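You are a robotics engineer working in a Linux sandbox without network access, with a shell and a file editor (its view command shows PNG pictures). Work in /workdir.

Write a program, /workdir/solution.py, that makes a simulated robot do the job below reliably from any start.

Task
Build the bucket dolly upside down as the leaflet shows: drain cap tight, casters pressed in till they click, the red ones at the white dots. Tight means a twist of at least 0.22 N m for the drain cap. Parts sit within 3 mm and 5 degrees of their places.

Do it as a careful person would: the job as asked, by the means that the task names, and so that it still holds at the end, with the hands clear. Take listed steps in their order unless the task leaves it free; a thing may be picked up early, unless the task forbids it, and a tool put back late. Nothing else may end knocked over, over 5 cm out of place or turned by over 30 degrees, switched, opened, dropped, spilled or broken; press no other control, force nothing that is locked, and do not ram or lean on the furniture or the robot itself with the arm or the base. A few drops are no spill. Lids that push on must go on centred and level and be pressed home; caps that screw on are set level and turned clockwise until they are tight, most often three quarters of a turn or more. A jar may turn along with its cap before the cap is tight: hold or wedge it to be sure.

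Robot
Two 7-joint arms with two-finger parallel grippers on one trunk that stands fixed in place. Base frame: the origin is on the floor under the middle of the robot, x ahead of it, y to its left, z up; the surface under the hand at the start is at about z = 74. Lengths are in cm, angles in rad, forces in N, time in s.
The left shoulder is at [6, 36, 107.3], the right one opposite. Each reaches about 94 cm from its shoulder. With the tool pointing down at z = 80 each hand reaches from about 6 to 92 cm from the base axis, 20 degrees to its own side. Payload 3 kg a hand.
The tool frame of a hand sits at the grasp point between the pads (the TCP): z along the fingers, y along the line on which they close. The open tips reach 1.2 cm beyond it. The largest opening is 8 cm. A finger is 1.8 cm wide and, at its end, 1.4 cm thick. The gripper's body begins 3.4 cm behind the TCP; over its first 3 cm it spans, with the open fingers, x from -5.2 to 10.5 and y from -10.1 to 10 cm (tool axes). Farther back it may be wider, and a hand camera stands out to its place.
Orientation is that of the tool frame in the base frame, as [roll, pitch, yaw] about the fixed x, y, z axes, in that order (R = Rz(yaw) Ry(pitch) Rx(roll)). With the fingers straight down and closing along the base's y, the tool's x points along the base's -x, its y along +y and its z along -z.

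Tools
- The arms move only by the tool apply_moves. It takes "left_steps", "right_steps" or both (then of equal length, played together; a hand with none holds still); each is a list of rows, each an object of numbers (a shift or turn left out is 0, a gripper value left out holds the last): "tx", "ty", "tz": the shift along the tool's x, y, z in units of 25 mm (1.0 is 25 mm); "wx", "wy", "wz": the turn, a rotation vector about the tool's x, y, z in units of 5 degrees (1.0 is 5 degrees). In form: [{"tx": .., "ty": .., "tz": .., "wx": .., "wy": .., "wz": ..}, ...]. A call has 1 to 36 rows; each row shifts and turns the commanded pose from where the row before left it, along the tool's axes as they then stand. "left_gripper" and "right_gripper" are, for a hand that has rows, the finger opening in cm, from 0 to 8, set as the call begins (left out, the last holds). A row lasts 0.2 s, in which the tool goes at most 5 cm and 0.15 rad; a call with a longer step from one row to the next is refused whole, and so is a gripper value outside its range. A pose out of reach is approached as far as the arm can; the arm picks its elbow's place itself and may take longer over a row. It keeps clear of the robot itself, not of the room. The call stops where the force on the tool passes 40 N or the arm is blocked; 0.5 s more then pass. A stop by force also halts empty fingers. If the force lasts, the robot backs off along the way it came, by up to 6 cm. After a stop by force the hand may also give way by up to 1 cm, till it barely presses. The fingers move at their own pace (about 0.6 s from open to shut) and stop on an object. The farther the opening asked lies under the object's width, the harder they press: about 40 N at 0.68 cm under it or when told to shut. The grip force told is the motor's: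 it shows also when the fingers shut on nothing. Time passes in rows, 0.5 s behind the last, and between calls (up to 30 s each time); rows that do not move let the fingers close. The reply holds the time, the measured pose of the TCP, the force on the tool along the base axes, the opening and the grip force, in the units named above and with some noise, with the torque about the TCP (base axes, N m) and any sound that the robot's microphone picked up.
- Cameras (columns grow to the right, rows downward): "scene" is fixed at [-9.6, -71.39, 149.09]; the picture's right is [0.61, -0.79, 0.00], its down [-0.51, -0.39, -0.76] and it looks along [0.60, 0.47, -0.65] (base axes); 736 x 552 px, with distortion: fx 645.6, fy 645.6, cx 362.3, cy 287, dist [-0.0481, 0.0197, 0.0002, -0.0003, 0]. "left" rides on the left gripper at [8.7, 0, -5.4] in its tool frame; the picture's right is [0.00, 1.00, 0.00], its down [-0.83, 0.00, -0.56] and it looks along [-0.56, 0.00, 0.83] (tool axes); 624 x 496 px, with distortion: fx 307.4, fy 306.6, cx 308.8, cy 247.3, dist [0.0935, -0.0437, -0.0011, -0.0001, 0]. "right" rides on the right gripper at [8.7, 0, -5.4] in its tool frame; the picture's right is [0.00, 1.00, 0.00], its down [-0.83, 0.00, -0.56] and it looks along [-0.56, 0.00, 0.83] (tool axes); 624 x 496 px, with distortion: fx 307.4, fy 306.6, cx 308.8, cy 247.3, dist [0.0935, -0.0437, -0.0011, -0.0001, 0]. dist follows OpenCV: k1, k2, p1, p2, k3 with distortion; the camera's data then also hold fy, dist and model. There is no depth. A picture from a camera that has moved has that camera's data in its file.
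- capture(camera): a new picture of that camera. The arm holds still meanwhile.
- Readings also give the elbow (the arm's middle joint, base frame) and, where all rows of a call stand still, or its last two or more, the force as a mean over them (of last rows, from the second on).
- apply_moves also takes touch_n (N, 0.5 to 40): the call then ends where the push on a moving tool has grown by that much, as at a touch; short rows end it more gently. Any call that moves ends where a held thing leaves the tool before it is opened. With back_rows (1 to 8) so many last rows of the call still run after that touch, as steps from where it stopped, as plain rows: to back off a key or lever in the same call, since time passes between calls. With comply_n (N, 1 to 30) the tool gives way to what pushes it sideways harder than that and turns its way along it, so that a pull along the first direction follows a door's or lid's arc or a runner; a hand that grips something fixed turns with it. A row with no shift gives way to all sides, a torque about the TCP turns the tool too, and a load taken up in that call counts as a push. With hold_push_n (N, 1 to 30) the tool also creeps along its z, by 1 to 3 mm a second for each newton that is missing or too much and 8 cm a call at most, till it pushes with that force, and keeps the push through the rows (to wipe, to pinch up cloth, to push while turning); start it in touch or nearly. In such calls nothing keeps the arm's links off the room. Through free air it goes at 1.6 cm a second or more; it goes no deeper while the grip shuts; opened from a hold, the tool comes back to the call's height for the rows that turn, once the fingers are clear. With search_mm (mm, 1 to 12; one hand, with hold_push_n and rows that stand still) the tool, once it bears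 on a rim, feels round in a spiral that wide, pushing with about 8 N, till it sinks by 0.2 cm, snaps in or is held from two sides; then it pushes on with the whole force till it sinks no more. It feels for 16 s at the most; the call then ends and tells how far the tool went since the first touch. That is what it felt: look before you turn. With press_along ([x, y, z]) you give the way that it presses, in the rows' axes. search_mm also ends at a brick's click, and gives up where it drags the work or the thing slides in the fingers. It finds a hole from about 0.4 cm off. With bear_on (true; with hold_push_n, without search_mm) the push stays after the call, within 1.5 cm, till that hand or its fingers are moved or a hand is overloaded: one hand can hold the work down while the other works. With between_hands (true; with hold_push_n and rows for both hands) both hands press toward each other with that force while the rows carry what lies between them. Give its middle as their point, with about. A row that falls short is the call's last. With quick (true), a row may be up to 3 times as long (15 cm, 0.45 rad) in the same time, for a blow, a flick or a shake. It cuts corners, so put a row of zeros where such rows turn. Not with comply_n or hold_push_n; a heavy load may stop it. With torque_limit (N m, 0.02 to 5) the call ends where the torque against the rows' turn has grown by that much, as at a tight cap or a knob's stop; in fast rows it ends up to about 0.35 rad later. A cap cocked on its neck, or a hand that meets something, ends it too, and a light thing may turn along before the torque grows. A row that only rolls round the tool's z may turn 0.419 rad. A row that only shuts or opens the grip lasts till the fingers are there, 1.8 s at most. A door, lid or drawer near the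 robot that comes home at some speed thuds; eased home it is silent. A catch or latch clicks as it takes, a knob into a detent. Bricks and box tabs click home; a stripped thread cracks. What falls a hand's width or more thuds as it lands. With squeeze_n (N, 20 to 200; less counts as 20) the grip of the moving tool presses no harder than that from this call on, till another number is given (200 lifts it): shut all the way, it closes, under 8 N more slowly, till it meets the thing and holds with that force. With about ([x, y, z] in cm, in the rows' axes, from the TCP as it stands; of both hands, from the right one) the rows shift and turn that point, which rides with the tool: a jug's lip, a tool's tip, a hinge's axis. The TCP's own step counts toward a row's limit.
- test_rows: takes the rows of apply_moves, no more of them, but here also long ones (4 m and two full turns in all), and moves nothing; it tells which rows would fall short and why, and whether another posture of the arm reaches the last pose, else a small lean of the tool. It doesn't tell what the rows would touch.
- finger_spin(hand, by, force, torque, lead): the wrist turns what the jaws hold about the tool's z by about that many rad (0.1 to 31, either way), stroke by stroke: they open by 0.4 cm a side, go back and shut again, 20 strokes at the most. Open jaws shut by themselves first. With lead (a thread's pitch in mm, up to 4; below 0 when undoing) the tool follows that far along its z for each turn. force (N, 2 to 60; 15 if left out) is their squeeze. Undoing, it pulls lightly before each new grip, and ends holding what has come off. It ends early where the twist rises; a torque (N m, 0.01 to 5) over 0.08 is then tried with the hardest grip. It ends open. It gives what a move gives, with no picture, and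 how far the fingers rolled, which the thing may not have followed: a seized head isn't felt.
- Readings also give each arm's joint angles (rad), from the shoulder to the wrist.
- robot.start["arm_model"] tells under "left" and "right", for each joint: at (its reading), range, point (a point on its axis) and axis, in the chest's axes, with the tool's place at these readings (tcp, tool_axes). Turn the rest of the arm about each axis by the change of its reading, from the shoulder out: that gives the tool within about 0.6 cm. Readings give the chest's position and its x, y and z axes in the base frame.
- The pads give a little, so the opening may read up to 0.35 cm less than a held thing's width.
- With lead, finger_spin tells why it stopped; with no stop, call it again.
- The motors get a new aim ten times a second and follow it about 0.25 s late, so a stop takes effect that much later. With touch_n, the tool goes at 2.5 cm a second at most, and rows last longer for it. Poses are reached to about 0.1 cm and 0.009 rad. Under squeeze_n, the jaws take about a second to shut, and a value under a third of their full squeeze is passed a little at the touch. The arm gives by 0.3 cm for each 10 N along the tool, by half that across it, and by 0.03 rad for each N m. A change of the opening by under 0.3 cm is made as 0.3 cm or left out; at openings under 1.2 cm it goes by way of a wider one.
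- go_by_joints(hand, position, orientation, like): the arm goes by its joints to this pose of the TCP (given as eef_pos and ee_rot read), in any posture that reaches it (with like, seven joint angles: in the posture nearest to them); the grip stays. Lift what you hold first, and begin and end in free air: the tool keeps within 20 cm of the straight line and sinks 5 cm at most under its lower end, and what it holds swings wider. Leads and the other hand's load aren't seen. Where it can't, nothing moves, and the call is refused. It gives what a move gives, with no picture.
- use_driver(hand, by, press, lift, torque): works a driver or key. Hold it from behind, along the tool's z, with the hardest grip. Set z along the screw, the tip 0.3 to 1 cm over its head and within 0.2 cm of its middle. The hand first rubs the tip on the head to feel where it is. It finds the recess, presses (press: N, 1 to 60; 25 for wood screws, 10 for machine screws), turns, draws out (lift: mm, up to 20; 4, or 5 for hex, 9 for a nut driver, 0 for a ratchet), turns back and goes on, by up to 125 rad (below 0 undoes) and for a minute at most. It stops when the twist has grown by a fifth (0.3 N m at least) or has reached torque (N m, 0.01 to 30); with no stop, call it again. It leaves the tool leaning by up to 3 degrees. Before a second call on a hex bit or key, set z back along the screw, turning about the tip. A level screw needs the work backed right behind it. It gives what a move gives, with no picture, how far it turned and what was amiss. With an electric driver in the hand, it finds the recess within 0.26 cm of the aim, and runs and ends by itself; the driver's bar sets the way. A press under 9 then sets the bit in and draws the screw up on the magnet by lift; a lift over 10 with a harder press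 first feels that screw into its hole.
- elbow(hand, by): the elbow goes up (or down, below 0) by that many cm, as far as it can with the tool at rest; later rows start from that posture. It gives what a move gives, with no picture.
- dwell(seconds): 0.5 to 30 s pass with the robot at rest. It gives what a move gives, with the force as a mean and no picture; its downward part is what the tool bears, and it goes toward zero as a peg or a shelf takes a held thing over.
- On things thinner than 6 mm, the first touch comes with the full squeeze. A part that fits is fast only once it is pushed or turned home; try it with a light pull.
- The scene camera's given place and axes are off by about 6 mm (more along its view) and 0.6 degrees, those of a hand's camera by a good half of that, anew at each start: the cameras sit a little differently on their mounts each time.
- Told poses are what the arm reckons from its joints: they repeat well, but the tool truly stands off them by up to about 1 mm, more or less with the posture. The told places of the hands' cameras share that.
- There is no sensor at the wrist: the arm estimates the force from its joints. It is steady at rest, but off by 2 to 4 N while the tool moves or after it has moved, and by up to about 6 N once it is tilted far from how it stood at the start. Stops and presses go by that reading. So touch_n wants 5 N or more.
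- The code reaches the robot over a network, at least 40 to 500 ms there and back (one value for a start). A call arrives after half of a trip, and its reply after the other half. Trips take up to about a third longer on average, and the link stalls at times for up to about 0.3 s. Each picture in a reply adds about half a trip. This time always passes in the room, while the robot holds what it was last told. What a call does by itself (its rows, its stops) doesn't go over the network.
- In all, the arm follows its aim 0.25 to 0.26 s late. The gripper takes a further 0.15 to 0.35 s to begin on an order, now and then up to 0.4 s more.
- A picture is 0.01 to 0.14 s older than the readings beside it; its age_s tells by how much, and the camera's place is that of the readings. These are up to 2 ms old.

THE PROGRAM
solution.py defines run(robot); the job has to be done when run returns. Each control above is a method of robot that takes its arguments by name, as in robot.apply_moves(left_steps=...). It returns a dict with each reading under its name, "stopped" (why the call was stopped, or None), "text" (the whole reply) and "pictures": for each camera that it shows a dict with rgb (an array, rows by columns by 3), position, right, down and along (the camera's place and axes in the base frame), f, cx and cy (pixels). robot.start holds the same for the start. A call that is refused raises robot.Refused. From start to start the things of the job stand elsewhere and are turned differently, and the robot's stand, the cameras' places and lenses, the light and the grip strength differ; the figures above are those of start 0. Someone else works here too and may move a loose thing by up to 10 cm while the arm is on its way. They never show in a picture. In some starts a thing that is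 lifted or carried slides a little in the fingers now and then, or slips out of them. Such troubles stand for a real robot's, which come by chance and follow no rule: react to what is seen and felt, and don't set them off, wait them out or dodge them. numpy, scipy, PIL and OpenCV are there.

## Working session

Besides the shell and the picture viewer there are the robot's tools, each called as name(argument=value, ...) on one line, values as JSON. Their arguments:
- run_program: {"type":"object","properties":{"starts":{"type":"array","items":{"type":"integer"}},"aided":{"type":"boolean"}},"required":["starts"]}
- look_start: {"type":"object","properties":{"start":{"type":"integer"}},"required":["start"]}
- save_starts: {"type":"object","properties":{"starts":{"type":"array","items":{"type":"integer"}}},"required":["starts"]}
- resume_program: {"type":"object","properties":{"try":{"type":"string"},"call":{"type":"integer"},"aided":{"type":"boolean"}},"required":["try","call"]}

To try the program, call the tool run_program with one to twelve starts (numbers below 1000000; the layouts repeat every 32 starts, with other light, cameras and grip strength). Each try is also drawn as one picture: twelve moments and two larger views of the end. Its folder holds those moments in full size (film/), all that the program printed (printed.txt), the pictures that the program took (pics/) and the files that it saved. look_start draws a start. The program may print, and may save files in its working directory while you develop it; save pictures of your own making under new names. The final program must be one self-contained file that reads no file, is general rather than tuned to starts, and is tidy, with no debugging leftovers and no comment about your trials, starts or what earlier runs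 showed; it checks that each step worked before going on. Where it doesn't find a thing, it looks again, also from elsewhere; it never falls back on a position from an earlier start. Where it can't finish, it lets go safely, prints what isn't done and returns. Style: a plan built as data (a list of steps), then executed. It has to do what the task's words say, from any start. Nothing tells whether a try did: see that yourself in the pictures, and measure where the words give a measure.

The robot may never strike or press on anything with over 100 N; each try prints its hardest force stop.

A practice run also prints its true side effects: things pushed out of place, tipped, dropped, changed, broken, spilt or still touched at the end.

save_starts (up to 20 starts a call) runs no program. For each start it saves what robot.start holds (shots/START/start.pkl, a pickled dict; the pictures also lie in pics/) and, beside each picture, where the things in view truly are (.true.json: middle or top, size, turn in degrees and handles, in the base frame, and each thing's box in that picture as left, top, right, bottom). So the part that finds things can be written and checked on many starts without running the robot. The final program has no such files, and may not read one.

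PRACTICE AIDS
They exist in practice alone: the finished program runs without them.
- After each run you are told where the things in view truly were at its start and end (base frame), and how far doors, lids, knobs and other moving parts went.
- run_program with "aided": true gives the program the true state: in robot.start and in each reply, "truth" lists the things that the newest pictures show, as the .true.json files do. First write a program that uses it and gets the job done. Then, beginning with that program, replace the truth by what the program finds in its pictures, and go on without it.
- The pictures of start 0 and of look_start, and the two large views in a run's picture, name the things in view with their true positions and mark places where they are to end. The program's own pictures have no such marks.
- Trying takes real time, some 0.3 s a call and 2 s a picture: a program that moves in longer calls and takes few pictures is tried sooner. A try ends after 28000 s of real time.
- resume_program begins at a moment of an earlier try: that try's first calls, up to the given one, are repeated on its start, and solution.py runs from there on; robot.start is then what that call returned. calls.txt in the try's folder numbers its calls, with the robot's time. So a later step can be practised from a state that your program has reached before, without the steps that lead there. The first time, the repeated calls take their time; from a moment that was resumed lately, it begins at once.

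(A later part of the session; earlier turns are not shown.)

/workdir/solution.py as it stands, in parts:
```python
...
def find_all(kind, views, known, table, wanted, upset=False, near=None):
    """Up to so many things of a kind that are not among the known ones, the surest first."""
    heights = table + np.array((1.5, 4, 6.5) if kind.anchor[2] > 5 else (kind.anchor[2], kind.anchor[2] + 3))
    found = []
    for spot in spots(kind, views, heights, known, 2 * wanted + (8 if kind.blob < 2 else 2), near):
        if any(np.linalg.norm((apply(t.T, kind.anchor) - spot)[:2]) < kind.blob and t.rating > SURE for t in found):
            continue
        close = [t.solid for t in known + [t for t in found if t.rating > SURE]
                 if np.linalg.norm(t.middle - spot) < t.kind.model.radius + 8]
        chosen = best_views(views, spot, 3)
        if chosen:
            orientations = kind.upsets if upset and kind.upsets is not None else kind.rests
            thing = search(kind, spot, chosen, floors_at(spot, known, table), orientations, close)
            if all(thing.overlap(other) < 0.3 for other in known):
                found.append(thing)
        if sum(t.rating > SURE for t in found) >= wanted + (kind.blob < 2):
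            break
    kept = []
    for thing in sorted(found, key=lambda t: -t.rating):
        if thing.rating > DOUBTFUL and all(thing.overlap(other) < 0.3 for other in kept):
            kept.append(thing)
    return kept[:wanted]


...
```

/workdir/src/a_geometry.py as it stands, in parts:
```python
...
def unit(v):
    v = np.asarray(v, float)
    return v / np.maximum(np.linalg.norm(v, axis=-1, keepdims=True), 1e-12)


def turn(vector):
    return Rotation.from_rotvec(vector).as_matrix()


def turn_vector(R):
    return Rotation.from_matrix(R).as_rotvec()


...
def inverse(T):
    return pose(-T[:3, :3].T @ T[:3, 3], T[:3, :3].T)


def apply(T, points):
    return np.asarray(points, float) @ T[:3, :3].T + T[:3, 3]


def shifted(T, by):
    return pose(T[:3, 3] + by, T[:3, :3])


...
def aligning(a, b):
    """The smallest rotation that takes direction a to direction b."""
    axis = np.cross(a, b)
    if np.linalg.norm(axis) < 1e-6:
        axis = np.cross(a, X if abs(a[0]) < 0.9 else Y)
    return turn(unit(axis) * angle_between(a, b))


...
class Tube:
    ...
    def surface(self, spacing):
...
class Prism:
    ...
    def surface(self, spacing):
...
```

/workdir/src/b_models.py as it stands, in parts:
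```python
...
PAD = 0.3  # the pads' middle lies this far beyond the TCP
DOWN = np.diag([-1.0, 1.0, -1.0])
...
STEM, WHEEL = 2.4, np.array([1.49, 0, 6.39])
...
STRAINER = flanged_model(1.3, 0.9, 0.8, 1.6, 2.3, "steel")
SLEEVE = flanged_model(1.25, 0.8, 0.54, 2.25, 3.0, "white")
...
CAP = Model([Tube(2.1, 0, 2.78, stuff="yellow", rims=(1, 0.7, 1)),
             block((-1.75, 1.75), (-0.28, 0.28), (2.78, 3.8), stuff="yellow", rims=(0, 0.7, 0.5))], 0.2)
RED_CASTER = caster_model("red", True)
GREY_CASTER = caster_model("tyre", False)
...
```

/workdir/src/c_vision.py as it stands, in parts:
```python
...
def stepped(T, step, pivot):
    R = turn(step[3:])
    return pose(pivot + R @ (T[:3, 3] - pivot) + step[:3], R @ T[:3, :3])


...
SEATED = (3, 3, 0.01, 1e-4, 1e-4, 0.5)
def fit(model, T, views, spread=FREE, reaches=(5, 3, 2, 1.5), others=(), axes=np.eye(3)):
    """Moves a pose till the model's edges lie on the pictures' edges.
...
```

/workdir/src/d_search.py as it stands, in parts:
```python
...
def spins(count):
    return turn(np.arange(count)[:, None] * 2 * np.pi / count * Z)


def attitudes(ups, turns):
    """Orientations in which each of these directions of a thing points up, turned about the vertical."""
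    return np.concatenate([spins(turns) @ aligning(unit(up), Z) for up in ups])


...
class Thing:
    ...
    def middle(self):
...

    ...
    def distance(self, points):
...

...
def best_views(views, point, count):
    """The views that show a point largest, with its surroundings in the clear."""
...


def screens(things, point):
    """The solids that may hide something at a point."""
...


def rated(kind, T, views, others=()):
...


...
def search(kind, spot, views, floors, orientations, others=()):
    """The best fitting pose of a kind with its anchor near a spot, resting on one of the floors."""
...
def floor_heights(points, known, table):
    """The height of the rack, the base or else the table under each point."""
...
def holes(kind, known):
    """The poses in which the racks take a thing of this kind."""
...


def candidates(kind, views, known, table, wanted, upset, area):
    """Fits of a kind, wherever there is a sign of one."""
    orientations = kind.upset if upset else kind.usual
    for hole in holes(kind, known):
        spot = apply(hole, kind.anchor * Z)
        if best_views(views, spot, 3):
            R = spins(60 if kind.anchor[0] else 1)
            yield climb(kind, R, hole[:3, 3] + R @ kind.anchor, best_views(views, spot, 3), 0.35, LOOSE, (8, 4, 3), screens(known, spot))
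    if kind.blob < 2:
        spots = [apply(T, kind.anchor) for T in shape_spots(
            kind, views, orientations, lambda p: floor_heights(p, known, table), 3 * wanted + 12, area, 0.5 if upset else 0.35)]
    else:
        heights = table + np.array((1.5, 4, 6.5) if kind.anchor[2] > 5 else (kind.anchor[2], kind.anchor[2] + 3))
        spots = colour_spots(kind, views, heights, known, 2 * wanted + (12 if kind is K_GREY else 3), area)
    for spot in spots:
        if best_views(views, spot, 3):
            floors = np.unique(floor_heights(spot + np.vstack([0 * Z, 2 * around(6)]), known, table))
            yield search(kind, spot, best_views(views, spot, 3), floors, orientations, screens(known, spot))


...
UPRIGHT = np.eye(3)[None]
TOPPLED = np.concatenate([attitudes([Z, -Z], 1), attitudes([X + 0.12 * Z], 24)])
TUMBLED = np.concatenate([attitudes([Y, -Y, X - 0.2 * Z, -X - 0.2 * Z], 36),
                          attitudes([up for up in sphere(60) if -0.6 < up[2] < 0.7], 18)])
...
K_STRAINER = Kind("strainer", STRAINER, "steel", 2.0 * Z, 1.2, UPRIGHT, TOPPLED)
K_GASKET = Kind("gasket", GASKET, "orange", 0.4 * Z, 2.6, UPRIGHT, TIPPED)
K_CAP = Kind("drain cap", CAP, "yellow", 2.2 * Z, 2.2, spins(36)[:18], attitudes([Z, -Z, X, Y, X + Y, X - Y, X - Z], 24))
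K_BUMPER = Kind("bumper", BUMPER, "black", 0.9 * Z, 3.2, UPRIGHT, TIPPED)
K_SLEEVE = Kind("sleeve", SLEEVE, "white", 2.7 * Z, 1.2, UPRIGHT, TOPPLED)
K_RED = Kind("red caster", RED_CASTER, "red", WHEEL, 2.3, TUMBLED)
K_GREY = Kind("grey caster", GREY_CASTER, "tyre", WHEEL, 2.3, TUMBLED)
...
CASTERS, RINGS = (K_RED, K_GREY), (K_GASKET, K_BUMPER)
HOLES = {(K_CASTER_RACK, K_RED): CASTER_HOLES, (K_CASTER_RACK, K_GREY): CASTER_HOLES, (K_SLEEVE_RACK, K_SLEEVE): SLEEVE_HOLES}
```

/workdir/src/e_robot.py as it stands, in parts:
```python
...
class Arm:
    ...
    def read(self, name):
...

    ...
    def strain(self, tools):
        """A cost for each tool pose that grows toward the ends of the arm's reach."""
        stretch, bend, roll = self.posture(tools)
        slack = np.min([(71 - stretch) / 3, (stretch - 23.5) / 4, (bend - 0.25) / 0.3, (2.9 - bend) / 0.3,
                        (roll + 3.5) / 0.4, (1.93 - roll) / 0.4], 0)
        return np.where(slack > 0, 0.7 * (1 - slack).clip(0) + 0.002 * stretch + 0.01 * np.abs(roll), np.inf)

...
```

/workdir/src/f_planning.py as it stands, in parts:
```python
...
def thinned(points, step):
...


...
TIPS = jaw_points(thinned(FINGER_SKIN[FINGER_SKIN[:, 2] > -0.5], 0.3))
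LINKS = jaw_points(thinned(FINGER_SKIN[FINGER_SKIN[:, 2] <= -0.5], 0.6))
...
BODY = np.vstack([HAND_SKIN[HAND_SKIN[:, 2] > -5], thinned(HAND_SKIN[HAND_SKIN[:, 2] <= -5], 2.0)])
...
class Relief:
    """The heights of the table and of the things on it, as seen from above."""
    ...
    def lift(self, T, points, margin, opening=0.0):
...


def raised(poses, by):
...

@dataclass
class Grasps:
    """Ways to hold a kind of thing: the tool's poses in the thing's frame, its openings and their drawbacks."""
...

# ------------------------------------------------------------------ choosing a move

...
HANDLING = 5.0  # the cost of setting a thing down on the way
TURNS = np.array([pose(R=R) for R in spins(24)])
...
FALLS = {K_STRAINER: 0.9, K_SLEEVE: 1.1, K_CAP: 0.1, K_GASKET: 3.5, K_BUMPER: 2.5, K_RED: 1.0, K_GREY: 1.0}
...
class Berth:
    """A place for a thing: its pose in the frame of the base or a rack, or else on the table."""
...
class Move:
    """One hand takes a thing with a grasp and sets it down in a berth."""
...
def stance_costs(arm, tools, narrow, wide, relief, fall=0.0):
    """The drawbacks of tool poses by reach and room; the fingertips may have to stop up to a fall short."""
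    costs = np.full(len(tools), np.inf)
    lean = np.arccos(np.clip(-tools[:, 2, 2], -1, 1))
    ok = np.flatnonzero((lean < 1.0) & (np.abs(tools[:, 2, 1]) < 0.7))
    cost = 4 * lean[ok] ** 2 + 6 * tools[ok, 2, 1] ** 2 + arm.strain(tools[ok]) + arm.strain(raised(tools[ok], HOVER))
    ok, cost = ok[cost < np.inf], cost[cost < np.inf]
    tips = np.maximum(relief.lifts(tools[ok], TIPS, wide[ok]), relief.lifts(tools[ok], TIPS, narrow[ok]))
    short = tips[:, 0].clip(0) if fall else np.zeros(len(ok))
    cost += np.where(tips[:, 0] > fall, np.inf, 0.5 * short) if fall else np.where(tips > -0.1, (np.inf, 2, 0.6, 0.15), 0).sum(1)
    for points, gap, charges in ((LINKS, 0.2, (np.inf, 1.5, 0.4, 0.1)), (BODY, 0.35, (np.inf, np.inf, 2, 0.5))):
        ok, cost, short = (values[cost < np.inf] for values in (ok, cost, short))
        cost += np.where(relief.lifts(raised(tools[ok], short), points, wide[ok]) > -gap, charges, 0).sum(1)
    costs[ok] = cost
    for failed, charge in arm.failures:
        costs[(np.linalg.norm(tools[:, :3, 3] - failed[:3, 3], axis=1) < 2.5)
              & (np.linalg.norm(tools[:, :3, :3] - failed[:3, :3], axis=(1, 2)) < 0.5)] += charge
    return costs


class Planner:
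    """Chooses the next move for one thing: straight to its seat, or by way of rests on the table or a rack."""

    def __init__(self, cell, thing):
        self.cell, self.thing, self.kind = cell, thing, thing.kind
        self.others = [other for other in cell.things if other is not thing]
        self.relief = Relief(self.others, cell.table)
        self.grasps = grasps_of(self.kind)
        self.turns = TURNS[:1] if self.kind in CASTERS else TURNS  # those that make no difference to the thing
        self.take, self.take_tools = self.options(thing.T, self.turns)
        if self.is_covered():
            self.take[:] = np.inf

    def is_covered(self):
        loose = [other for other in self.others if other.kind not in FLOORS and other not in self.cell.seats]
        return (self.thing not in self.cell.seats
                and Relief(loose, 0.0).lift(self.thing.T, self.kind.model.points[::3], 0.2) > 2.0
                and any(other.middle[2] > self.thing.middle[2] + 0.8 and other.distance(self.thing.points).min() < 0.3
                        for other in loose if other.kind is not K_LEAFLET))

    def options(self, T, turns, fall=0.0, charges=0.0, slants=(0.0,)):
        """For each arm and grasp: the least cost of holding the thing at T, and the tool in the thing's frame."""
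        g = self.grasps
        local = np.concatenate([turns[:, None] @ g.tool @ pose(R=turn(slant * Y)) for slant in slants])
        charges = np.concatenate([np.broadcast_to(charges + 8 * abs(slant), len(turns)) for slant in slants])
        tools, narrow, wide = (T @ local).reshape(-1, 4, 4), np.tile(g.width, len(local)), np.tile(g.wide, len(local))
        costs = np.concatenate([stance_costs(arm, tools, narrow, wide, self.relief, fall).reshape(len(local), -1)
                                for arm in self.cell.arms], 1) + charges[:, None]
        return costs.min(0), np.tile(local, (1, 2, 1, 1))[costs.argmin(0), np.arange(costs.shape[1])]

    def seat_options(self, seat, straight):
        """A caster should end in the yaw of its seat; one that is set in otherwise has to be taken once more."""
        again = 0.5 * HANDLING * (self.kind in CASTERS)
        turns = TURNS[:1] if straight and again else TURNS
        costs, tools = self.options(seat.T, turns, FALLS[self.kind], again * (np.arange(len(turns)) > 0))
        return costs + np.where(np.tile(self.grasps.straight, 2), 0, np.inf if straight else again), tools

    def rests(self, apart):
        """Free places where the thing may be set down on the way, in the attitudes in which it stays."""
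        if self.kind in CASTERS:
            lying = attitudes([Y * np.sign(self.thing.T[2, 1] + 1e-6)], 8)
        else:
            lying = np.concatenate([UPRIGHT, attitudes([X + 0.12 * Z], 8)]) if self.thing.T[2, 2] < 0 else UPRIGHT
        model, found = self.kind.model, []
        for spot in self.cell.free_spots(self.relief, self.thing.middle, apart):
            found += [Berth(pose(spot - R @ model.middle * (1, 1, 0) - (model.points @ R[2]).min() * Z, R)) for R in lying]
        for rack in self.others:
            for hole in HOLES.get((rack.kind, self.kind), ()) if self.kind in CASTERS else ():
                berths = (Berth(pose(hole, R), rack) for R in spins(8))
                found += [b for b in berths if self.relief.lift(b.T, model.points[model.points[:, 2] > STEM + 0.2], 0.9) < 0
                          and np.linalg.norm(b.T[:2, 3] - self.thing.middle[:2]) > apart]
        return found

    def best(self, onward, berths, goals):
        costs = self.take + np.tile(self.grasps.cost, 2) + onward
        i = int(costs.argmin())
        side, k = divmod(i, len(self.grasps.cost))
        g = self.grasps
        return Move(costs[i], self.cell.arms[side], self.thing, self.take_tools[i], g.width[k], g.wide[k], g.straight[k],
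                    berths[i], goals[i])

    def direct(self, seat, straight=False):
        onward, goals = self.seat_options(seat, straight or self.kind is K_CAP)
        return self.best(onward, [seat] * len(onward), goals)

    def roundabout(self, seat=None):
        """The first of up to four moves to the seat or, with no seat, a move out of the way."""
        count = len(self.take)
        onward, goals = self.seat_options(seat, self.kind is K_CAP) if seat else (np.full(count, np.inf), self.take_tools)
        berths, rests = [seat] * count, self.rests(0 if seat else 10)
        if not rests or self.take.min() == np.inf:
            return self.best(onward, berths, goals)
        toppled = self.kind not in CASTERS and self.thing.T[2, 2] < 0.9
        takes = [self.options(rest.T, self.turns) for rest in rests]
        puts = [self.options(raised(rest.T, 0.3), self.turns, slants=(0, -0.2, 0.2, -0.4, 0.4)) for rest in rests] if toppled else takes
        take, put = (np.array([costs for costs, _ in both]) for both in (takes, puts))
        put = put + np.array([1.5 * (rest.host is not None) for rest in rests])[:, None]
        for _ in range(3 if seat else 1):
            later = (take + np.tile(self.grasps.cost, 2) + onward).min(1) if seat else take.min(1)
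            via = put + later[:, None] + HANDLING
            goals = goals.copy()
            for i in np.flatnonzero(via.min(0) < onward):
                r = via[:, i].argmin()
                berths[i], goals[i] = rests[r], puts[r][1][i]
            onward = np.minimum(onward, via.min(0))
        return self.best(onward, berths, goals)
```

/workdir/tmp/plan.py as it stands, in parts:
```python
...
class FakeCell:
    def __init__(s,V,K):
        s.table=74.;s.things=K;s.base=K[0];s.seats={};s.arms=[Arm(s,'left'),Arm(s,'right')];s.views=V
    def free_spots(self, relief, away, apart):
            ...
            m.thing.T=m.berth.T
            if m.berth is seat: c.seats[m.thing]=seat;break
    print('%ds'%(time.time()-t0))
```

```bash
cd /workdir && export OMP_NUM_THREADS=1 && python3 - <<'E'
p='src/d_search.py'; s=open(p).read()
s=s.replace('''def candidates(kind''','''def rested(thing, views, known, table):
    """A fitted thing, set down on the floor or in the hole that it is nearly on, and level where it nearly is."""
    kind, T = thing.kind, thing.T
    if kind in RINGS and T[2, 2] < 0:
        T = T @ pose(2 * kind.model.middle[2] * Z, turn(np.pi * X))
    up = T[:3, 1 if kind in CASTERS else 2]
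    level = abs(up[2]) > 0.98
    if level:
        T = stepped(T, np.r_[0, 0, 0, turn_vector(aligning(up, np.sign(up[2]) * Z))], apply(T, kind.model.middle))
    points = apply(T, kind.model.points)
    floors = [hole[2, 3] for hole in holes(kind, known) if np.linalg.norm((hole - T)[:2, 3]) < 0.8 and T[2, 2] > 0.9]
    gap = min((points[:, 2].min() - floor for floor in floors or floor_heights(points[::9], known, table)), key=abs)
    if abs(gap) > 0.8:
        return thing
    ray = sum(unit(view.eye - thing.middle) for view in views)
    others = screens([other for other in known if other is not thing], thing.middle)
    T = fit(kind.model, shifted(T, -gap * ray / ray[2]), views, SEATED if level else (1, 1, 0.05, 0.05, 0.05, 0.3), (4, 3, 2, 1.5), others)
    found = rated(kind, T, views, others)
    return found if found.rating > thing.rating - (0.06 if gap > -0.3 else 0.15) else thing


def candidates(kind''')
s=s.replace('''            yield search(kind, spot, best_views(views, spot, 3), floors, orientations, screens(known, spot))''','''            chosen = best_views(views, spot, 3)
            yield rested(search(kind, spot, chosen, floors, orientations, screens(known, spot)), chosen, known, table)''')
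open(p,'w').write(s)

p='src/f_planning.py'; s=open(p).read()
a=s.index("@dataclass\nclass Grasps"); b=s.index("# ------------------------------------------------------------------ choosing a move")
s=s[:a]+'''GRASP = np.dtype([("tool", float, (4, 4)),  # in the thing's frame
                  ("width", float), ("wide", float),  # the opening on the thing, and on the way to it
                  ("cost", float),
                  ("exact", bool),  # holds the thing well enough to fit it
                  ("straight", bool)])  # from above, so that it may be pressed or screwed on
FLIP = pose(R=turn(np.pi * Z))


def grasp_rows(tool, width, cost, exact, straight, plays=(0.65, 0.35)):
    """One grasp with the hand either way round, with ample and with scant play."""
    return [(tool @ flip, width, width + 2 * play, cost + 1.2 * (play < plays[0]), exact, straight)
            for flip in (pose(), FLIP) for play in plays if width + 2 * play < 8]


def pinch(skin, point, closing, lean, depth):
    """The tool's pose and opening for a grasp near a point of a rigid thing; None if it would not hold."""
    along = turn(closing * lean) @ unit(closing[2] * closing - Z if abs(closing[2]) < 0.99 else X)
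    tool = pose(point - depth * along, np.stack([np.cross(closing, along), closing, along], 1))
    x, y, z = apply(inverse(tool), skin).T
    off = np.maximum(np.abs(x) - 0.9, np.abs(z - PAD) - 0.87)  # how far outside the pads' outline
    firm, touched, passed = y[off < -0.25], y[off < 0], y[(np.abs(x) < 1.05) & (z < 1.3)]
    if len(firm) < 8 or z[np.abs(x) < 2.6].min() < -2.9:
        return None
    low, high = touched.min(), touched.max()
    if max(high - firm.max(), firm.min() - low) > 0.13 or max(passed.max() - high, low - passed.min()) > 0.16:
        return None
    contacts = [np.c_[x, z][(off < 0) & (np.abs(y - side) < 0.08)] for side in (low, high)]
    if np.any((contacts[0].min(0) - contacts[1].max(0) > 0.2 * (high - low)) | (contacts[1].min(0) - contacts[0].max(0) > 0.2 * (high - low))):
        return None
    return tool @ pose((low + high) / 2 * Y), high - low


def pinches(model, points, closings, leans, depths, cost, exact=True):
    skin, rows = thinned(model.surface(0.12), 0.12), []
    for point, closing, lean, depth in itertools.product(points, closings, leans, depths):
        found = pinch(skin, np.array(point, float), unit(closing), lean, depth)
        if found:
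            rows += grasp_rows(*found, cost + 0.6 * abs(depth - depths[0]), exact, cost == 0 and abs(lean) < 0.01)
    return rows


def peg_grasps(model, head, foot):
    leans = np.arange(-15, 17) * np.pi / 16
    return (pinches(model, [head * Z], [Y], leans[leans >= 0], (0.68, 0.9), 0)
            + pinches(model, [foot * Z], [Y], leans[leans > 1], (0.5,), 1.0))


def ring_grasps(outer, inner, height, gap):
    """Soft rings are taken by their wall, with the fingertips a gap over their foot."""
    rows = []
    pad = np.stack(np.meshgrid(np.linspace(-0.9, 0.9, 19), [0], np.linspace(-0.6, 1.15, 19)), -1).reshape(-1, 3)
    for lean in np.arange(-4, 5) * 0.2:
        R = turn(lean * Y) @ DOWN
        points = pad @ R.T
        rise = gap - points[:, 2].min()
        within = points[points[:, 2] + rise < height, 0]
        bore = np.sqrt(inner ** 2 - (np.ptp(within) / 2) ** 2)
        rows += grasp_rows(pose((-(within.min() + within.max()) / 2, (outer + bore) / 2, rise), R), outer - bore,
                           0, abs(lean) < 0.3, lean == 0)
    return rows


def caster_grasps(model):
    """Across the axle or the wheel to fit it; anywhere else to get it out of a tight place."""
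    leans = np.arange(-11, 13) * np.pi / 12
    spine = [WHEEL, WHEEL + 1.3 * X, WHEEL - 1.3 * X, (0.8, 0, 5.2), (0.5, 0, 3.8), (0, 0, 2.75), (0, 0, 1.2)]
    across = [turn(slant * Y) @ turn(tilt * Z) @ X for slant in np.arange(12) * np.pi / 12 for tilt in (0, -0.2, 0.2)]
    flat = leans[np.abs(np.abs(leans) - np.pi / 2) < 0.8]
    return (pinches(model, [WHEEL], [Y], leans, (0.2,), 0) + pinches(model, [WHEEL], [X], leans, (0.45,), 0.5)
            + pinches(model, spine, [Y], leans, (0.45, 1.5, 2.3), 1.5, False)
            + pinches(model, spine[:1] + spine[3:], across, flat, (0.45, 1.2), 1.5, False))


@cache
def grasps_of(kind):
    makers = {K_STRAINER: lambda: peg_grasps(STRAINER, 2.0, 0.5), K_SLEEVE: lambda: peg_grasps(SLEEVE, 2.62, 0.9),
              K_CAP: lambda: peg_grasps(CAP, 1.92, 0.9),
              K_GASKET: lambda: ring_grasps(2.2, 1.66, 0.8, 0.3), K_BUMPER: lambda: ring_grasps(2.7, 1.8, 1.6, 0.75),
              K_RED: lambda: caster_grasps(RED_CASTER), K_GREY: lambda: caster_grasps(GREY_CASTER)}
    return np.array(makers[kind](), GRASP).view(np.recarray)


'''+s[b:]
s=s.replace("cost = 4 * lean[ok] ** 2 +","cost = 1.5 * lean[ok] + 2.5 * lean[ok] ** 2 +")
s=s.replace("(BODY, 0.35, (np.inf, np.inf, 2, 0.5))","(BODY, 0.3, (np.inf, 4, 1.5, 0.5))")
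a=s.index("class Planner:")
s=s[:a]+'''class Planner:
    """Chooses the next move for one thing: straight to its seat, or by way of rests on the table or a rack."""

    SLANTS = np.array([0 * X, 0.2 * Y, -0.2 * Y, 0.4 * Y, -0.4 * Y, 0.25 * X, -0.25 * X])  # to let a thing tip into a rest

    def __init__(self, cell, thing, foreseen=()):
        self.cell, self.thing, self.kind = cell, thing, thing.kind
        self.others = [other for other in cell.things if other is not thing]
        self.relief = Relief(self.others + list(foreseen), cell.table)
        self.turns = TURNS[:1] if self.kind in CASTERS else TURNS  # those that make no difference to the thing
        self.grasps = grasps_of(self.kind)
        take, tools = self.options(thing.T, self.turns)
        take += self.grasps.cost + (np.inf if self.is_covered() else 0)
        kept = self.grasps.exact | (take.min(0) < np.sort(take.min(0))[:60][-1])
        self.grasps, self.take, self.take_tools = self.grasps[kept], take[:, kept], tools[:, kept]

    def is_covered(self):
        """Whether another loose thing lies on this one."""
        return any(other.middle[2] > self.thing.middle[2] + 0.8 and other.T[2, 2] < 0.95
                   and other.distance(self.thing.points).min() < 0.3
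                   for other in self.others if other in self.cell.loose)

    def options(self, T, turns, fall=0.0, charges=0.0, slants=SLANTS[:1]):
        """For each arm and grasp: the least cost of holding the thing at T, and the tool in the thing's frame."""
        g = self.grasps
        local = np.concatenate([turns[:, None] @ g.tool @ pose(R=turn(slant)) for slant in slants])
        charges = np.concatenate([np.broadcast_to(charges + 8 * np.linalg.norm(slant), len(turns)) for slant in slants])
        tools, narrow, wide = (T @ local).reshape(-1, 4, 4), np.tile(g.width, len(local)), np.tile(g.wide, len(local))
        costs = np.array([stance_costs(arm, tools, narrow, wide, self.relief, fall).reshape(len(local), -1)
                          for arm in self.cell.arms]) + charges[:, None]
        return costs.min(1), local[costs.argmin(1), np.arange(len(g))]

    def seat_options(self, seat, straight):
        """A caster should end in the yaw of its seat; one that is set in otherwise has to be taken once more."""
        again = 0.5 * HANDLING * (self.kind in CASTERS)
        turns = TURNS[:1] if straight and again else TURNS
        costs, tools = self.options(seat.T, turns, FALLS[self.kind], again * (np.arange(len(turns)) > 0))
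        return costs + np.select([self.grasps.straight, self.grasps.exact & (not straight)], [0, again], np.inf), tools

    def rests(self, apart):
        """Free places where the thing may be set down on the way, in attitudes in which it stays."""
        model, up, found = self.kind.model, self.thing.T[2, :3], []
        if self.kind in CASTERS:
            lying = attitudes([max(CASTER_UPS, key=up.dot)], 12)
        else:
            lying = np.concatenate([UPRIGHT, attitudes([X + 0.12 * Z], 8)]) if up[2] < 0.7 and self.kind not in RINGS else UPRIGHT
        for spot in self.cell.free_spots(self.relief, self.thing.middle, apart):
            found += [Berth(pose(spot - R @ model.middle * (1, 1, 0) - (model.points @ R[2]).min() * Z, R)) for R in lying]
        for rack in self.others if self.kind in CASTERS else ():
            berths = (Berth(pose(hole, R), rack) for hole in HOLES.get((rack.kind, self.kind), ()) for R in spins(12))
            found += [berth for berth in berths if np.linalg.norm(berth.T[:2, 3] - self.thing.middle[:2]) > apart
                      and self.relief.lift(berth.T, model.points[model.points[:, 2] > STEM + 0.2], 0.9) < 0]
        return found

    def best(self, onward, berths, goals):
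        i = np.unravel_index((self.take + onward).argmin(), onward.shape)
        grasp = self.grasps[i[1]]
        return Move(self.take[i] + onward[i], self.cell.arms[i[0]], self.thing, self.take_tools[i], grasp.width, grasp.wide,
                    grasp.straight, berths[i], goals[i])

    def direct(self, seat, straight=False):
        onward, goals = self.seat_options(seat, straight or self.kind is K_CAP)
        return self.best(onward, np.full(onward.shape, seat), goals)

    def roundabout(self, seat, aside=0.0):
        """The first of up to four moves to the seat; with aside, it ends in a rest at least so far away."""
        onward, goals = self.seat_options(seat, self.kind is K_CAP)
        berths, rests = np.full(onward.shape, seat), self.rests(aside)
        if not rests or self.take.min() == np.inf:
            return self.best(onward + (np.inf if aside else 0), berths, goals)
        takes = puts = [self.options(rest.T, self.turns) for rest in rests]
        if max(rest.T[2, :3] @ self.thing.T[2, :3] for rest in rests) < 0.99 or self.thing.T[2, 2] < 0.7 and self.kind not in CASTERS:
            puts = [self.options(raised(rest.T, 0.3), self.turns, slants=self.SLANTS) if rest.host is None else both
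                    for rest, both in zip(rests, takes)]
        rough = np.where(self.grasps.exact, 0, np.inf)
        take = np.array([costs for costs, _ in takes]) + self.grasps.cost + rough
        put = np.array([costs + (0 if rest.host is None else 1.5 + rough) for (costs, _), rest in zip(puts, rests)])
        for _ in range(3):
            via = put + (take + onward).min((1, 2))[:, None, None] + HANDLING
            better = via.min(0) < (np.inf if aside else onward)
            for i in map(tuple, np.argwhere(better)):
                r = via.argmin(0)[i]
                berths[i], goals[i] = rests[r], puts[r][1][i]
            onward = np.minimum(onward, via.min(0))
        return self.best(via.min(0) if aside else onward, berths, goals)
'''
open(p,'w').write(s)
p='src/d_search.py'; s=open(p).read()
s=s.replace("TUMBLED = np.concatenate([attitudes([Y, -Y, X - 0.2 * Z, -X - 0.2 * Z], 36),","CASTER_UPS = unit([Y, -Y, X - 0.2 * Z, -X - 0.2 * Z])\nTUMBLED = np.concatenate([attitudes(CASTER_UPS, 36),")
open(p,'w').write(s)
p='src/e_robot.py'; s=open(p).read()
s=s.replace("slack = np.min([(71 - stretch) / 3,","slack = np.min([(71.7 - stretch) / 3,").replace("0.7 * (1 - slack).clip(0) +","3 * (1 - slack).clip(0) ** 3 +")
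open(p,'w').write(s)
E
sed -i 's/s.seats={};/s.seats={};s.loose=K[4:];/; s/c.seats\[m.thing\]=seat;/c.seats[m.thing]=seat;c.loose.remove(m.thing);/' tmp/plan.py
cat > tmp/g.py <<'E'
import sys; sys.path.insert(0,'.'); sys.path.insert(0,'tmp')
from f import *
for k in (K_STRAINER,K_SLEEVE,K_CAP,K_GASKET,K_BUMPER,K_RED,K_GREY):
    t0=time.time();g=grasps_of(k);print(k.name,len(g),g.exact.sum(),g.straight.sum(),round(time.time()-t0,1),[(g.tool[i][:3,3].round(2).tolist(),g.width[i].round(2)) for i in np.flatnonzero(g.straight)[:1]])
    if k in CASTERS: print(sorted(set((round(np.degrees(np.arccos(-t.tool[2,2]))),round(t.width,1)) for t in g[g.exact])))
print(len(TIPS),len(LINKS),len(BODY))
for k in (K_RED,K_GREY):
    P=k.model.surface(.1)
    from scipy.spatial import ConvexHull
    h=ConvexHull(P);com=np.array([1.3,0,5.2]);d=-(h.equations[:,:3]@com+h.equations[:,3]);n=-h.equations[:,:3]
    for sgn in(1,-1):
        m=(abs(n[:,1])<.02)&(n[:,0]*sgn>.7);i=np.flatnonzero(m)[d[m].argmin()];print(k.name,n[i].round(2),d[i].round(2))
E
python3 tmp/g.py | sed 's/np.float64//g'
```

```text
strainer 148 148 8 0.0 [([0.0, 0.0, 2.68], (2.6))]
sleeve 176 176 8 0.0 [([0.0, 0.0, 3.3], (2.5))]
drain cap 180 180 8 0.0 [([0.0, 0.0, 2.6], (4.2))]
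gasket 36 12 4 0.0 [([0.0, 1.8, 1.45], (0.81))]
bumper 36 12 4 0.0 [([0.0, 2.13, 1.9], (1.14))]
red caster 4794 120 4 3.9 [([1.49, 0.0, 6.59], (3.0))]
[(0, (3.0)), (0, (5.0)), (15, (3.0)), (15, (5.0)), (30, (3.0)), (30, (5.0)), (45, (3.0)), (45, (5.0)), (60, (3.0)), (60, (5.0)), (75, (3.0)), (75, (5.0)), (90, (3.0)), (90, (5.0)), (105, (5.0)), (120, (5.0))]
grey caster 5008 132 4 3.8 [([1.49, 0.0, 6.59], (3.0))]
[(0, (3.0)), (0, (5.0)), (15, (3.0)), (15, (5.0)), (30, (3.0)), (30, (5.0)), (45, (3.0)), (45, (5.0)), (60, (3.0)), (60, (5.0)), (75, (3.0)), (75, (5.0)), (90, (3.0)), (90, (5.0)), (105, (3.0)), (105, (5.0)), (120, (3.0)), (120, (5.0)), (135, (3.0))]
172 198 658
red caster [ 0.99 -0.   -0.13] 2.47
red caster [-0.98 -0.   -0.18] 2.9
grey caster [ 0.99 -0.   -0.13] 2.47
grey caster [-0.85 -0.    0.53] 2.02
```

```bash
cd /workdir && ls -la . src tmp && wc src/*
```

```text
.:
total 100
drwxr-xr-x  8 agent agent  4096 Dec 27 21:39 .
drwxr-xr-x 22 root  root   4096 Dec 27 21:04 ..
-rw-r--r--  1 agent agent  3274 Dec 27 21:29 dev.py
-rw-r--r--  1 agent agent  1027 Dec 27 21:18 geo.py
-rw-r--r--  1 agent agent  2503 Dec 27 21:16 lib0.py
-rwxr-xr-x  1 agent agent   287 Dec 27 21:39 mkexp.sh
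drwxr-xr-x  2 agent agent  4096 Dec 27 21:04 pics
drwxr-xr-x 25 agent agent  4096 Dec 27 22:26 runs
drwxr-xr-x 34 agent agent  4096 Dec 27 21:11 shots
-rw-r--r--  1 agent agent 46732 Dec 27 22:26 solution.py
drwxr-xr-x  2 agent agent  4096 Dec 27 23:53 src
drwxr-xr-x  3 agent agent  4096 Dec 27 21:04 start0
drwxr-xr-x  2 agent agent  4096 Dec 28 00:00 tmp

src:
total 88
drwxr-xr-x 2 agent agent  4096 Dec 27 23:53 .
drwxr-xr-x 8 agent agent  4096 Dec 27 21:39 ..
-rw-r--r-- 1 agent agent  8960 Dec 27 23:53 a_geometry.py
-rw-r--r-- 1 agent agent  4912 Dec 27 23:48 b_models.py
-rw-r--r-- 1 agent agent 12383 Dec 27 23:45 c_vision.py
-rw-r--r-- 1 agent agent 16542 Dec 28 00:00 d_search.py
-rw-r--r-- 1 agent agent  5324 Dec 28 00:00 e_robot.py
-rw-r--r-- 1 agent agent 15773 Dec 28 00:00 f_planning.py

tmp:
total 21592
drwxr-xr-x 2 agent agent    4096 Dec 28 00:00 .
drwxr-xr-x 8 agent agent    4096 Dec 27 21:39 ..
-rw-r--r-- 1 agent agent     457 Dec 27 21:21 C0.pkl
-rw-r--r-- 1 agent agent     457 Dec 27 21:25 C0_0.98.pkl
-rw-r--r-- 1 agent agent     457 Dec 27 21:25 C0_0.985.pkl
-rw-r--r-- 1 agent agent     457 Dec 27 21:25 C0_0.99.pkl
-rw-r--r-- 1 agent agent     457 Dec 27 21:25 C0_0.995.pkl
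-rw-r--r-- 1 agent agent     457 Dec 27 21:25 C0_1.0.pkl
-rw-r--r-- 1 agent agent 1342082 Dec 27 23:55 a.png
-rw-r--r-- 1 agent agent 1315390 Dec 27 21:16 b.png
-rw-r--r-- 1 agent agent    1600 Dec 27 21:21 base.py
-rw-r--r-- 1 agent agent     741 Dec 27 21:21 base2.py
-rw-r--r-- 1 agent agent     858 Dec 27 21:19 c.py
-rw-r--r-- 1 agent agent     570 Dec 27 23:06 c2.py
-rw-r--r-- 1 agent agent    2949 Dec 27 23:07 c3.py
-rw-r--r-- 1 agent agent    2063 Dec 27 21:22 cast.py
-rw-r--r-- 1 agent agent    2152 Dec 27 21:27 col.py
-rw-r--r-- 1 agent agent    3884 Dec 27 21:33 exp1.py
-rw-r--r-- 1 agent agent    2723 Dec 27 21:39 exp2.py
-rw-r--r-- 1 agent agent     455 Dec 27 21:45 exp3.py
-rw-r--r-- 1 agent agent    2474 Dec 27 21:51 exp4.py
-rw-r--r-- 1 agent agent    2651 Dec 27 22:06 exp5.py
-rw-r--r-- 1 agent agent     766 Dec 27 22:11 exp6.py
-rw-r--r-- 1 agent agent     474 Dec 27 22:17 exp7.py
-rw-r--r-- 1 agent agent    2269 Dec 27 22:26 exp8.py
-rw-r--r-- 1 agent agent    1634 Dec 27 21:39 expbase.py
-rw-r--r-- 1 agent agent     927 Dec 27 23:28 f.py
-rw-r--r-- 1 agent agent    2186 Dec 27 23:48 find.py
-rw-r--r-- 1 agent agent     861 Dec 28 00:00 g.py
-rw-r--r-- 1 agent agent    4249 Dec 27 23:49 known0.pkl
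-rw-r--r-- 1 agent agent    4249 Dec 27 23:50 known1.pkl
-rw-r--r-- 1 agent agent    4249 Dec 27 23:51 known10.pkl
-rw-r--r-- 1 agent agent    4249 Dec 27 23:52 known11.pkl
-rw-r--r-- 1 agent agent    4249 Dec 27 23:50 known2.pkl
-rw-r--r-- 1 agent agent    4249 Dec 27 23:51 known3.pkl
-rw-r--r-- 1 agent agent    4249 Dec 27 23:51 known4.pkl
-rw-r--r-- 1 agent agent    4249 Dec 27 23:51 known5.pkl
-rw-r--r-- 1 agent agent    4249 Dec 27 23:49 known6.pkl
-rw-r--r-- 1 agent agent    4249 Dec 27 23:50 known7.pkl
-rw-r--r-- 1 agent agent    4249 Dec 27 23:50 known8.pkl
-rw-r--r-- 1 agent agent    4249 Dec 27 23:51 known9.pkl
-rw-r--r-- 1 agent agent     354 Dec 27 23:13 l1.py
-rw-r--r-- 1 agent agent     814 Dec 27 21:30 m.py
-rw-r--r-- 1 agent agent     587 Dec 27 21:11 mont.py
-rw-r--r-- 1 agent agent    1723 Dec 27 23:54 o1
-rw-r--r-- 1 agent agent    2188 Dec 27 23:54 o2
-rw-r--r-- 1 agent agent    1280 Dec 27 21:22 parts.py
-rw-r--r-- 1 agent agent    2376 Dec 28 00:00 plan.py
-rw-r--r-- 1 agent agent    1122 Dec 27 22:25 post.py
-rw-r--r-- 1 agent agent     289 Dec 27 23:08 s1.py
-rw-r--r-- 1 agent agent 2131657 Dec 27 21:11 scene_0.png
-rw-r--r-- 1 agent agent 2520574 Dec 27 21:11 scene_12.png
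-rw-r--r-- 1 agent agent 2296585 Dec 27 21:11 scene_16.png
-rw-r--r-- 1 agent agent 2360224 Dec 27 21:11 scene_20.png
-rw-r--r-- 1 agent agent 2391992 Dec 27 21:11 scene_24.png
-rw-r--r-- 1 agent agent 2346842 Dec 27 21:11 scene_28.png
-rw-r--r-- 1 agent agent 2547974 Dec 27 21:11 scene_4.png
-rw-r--r-- 1 agent agent 2577467 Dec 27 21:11 scene_8.png
-rw-r--r-- 1 agent agent     354 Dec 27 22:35 sh.py
-rw-r--r-- 1 agent agent     785 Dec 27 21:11 tr.py
-rw-r--r-- 1 agent agent    1638 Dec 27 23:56 why.py
  219  1128  8960 src/a_geometry.py
   97   703  4912 src/b_models.py
  235  1543 12383 src/c_vision.py
  315  2158 16542 src/d_search.py
  107   661  5324 src/e_robot.py
  288  2076 15773 src/f_planning.py
 1261  8269 63894 total
```

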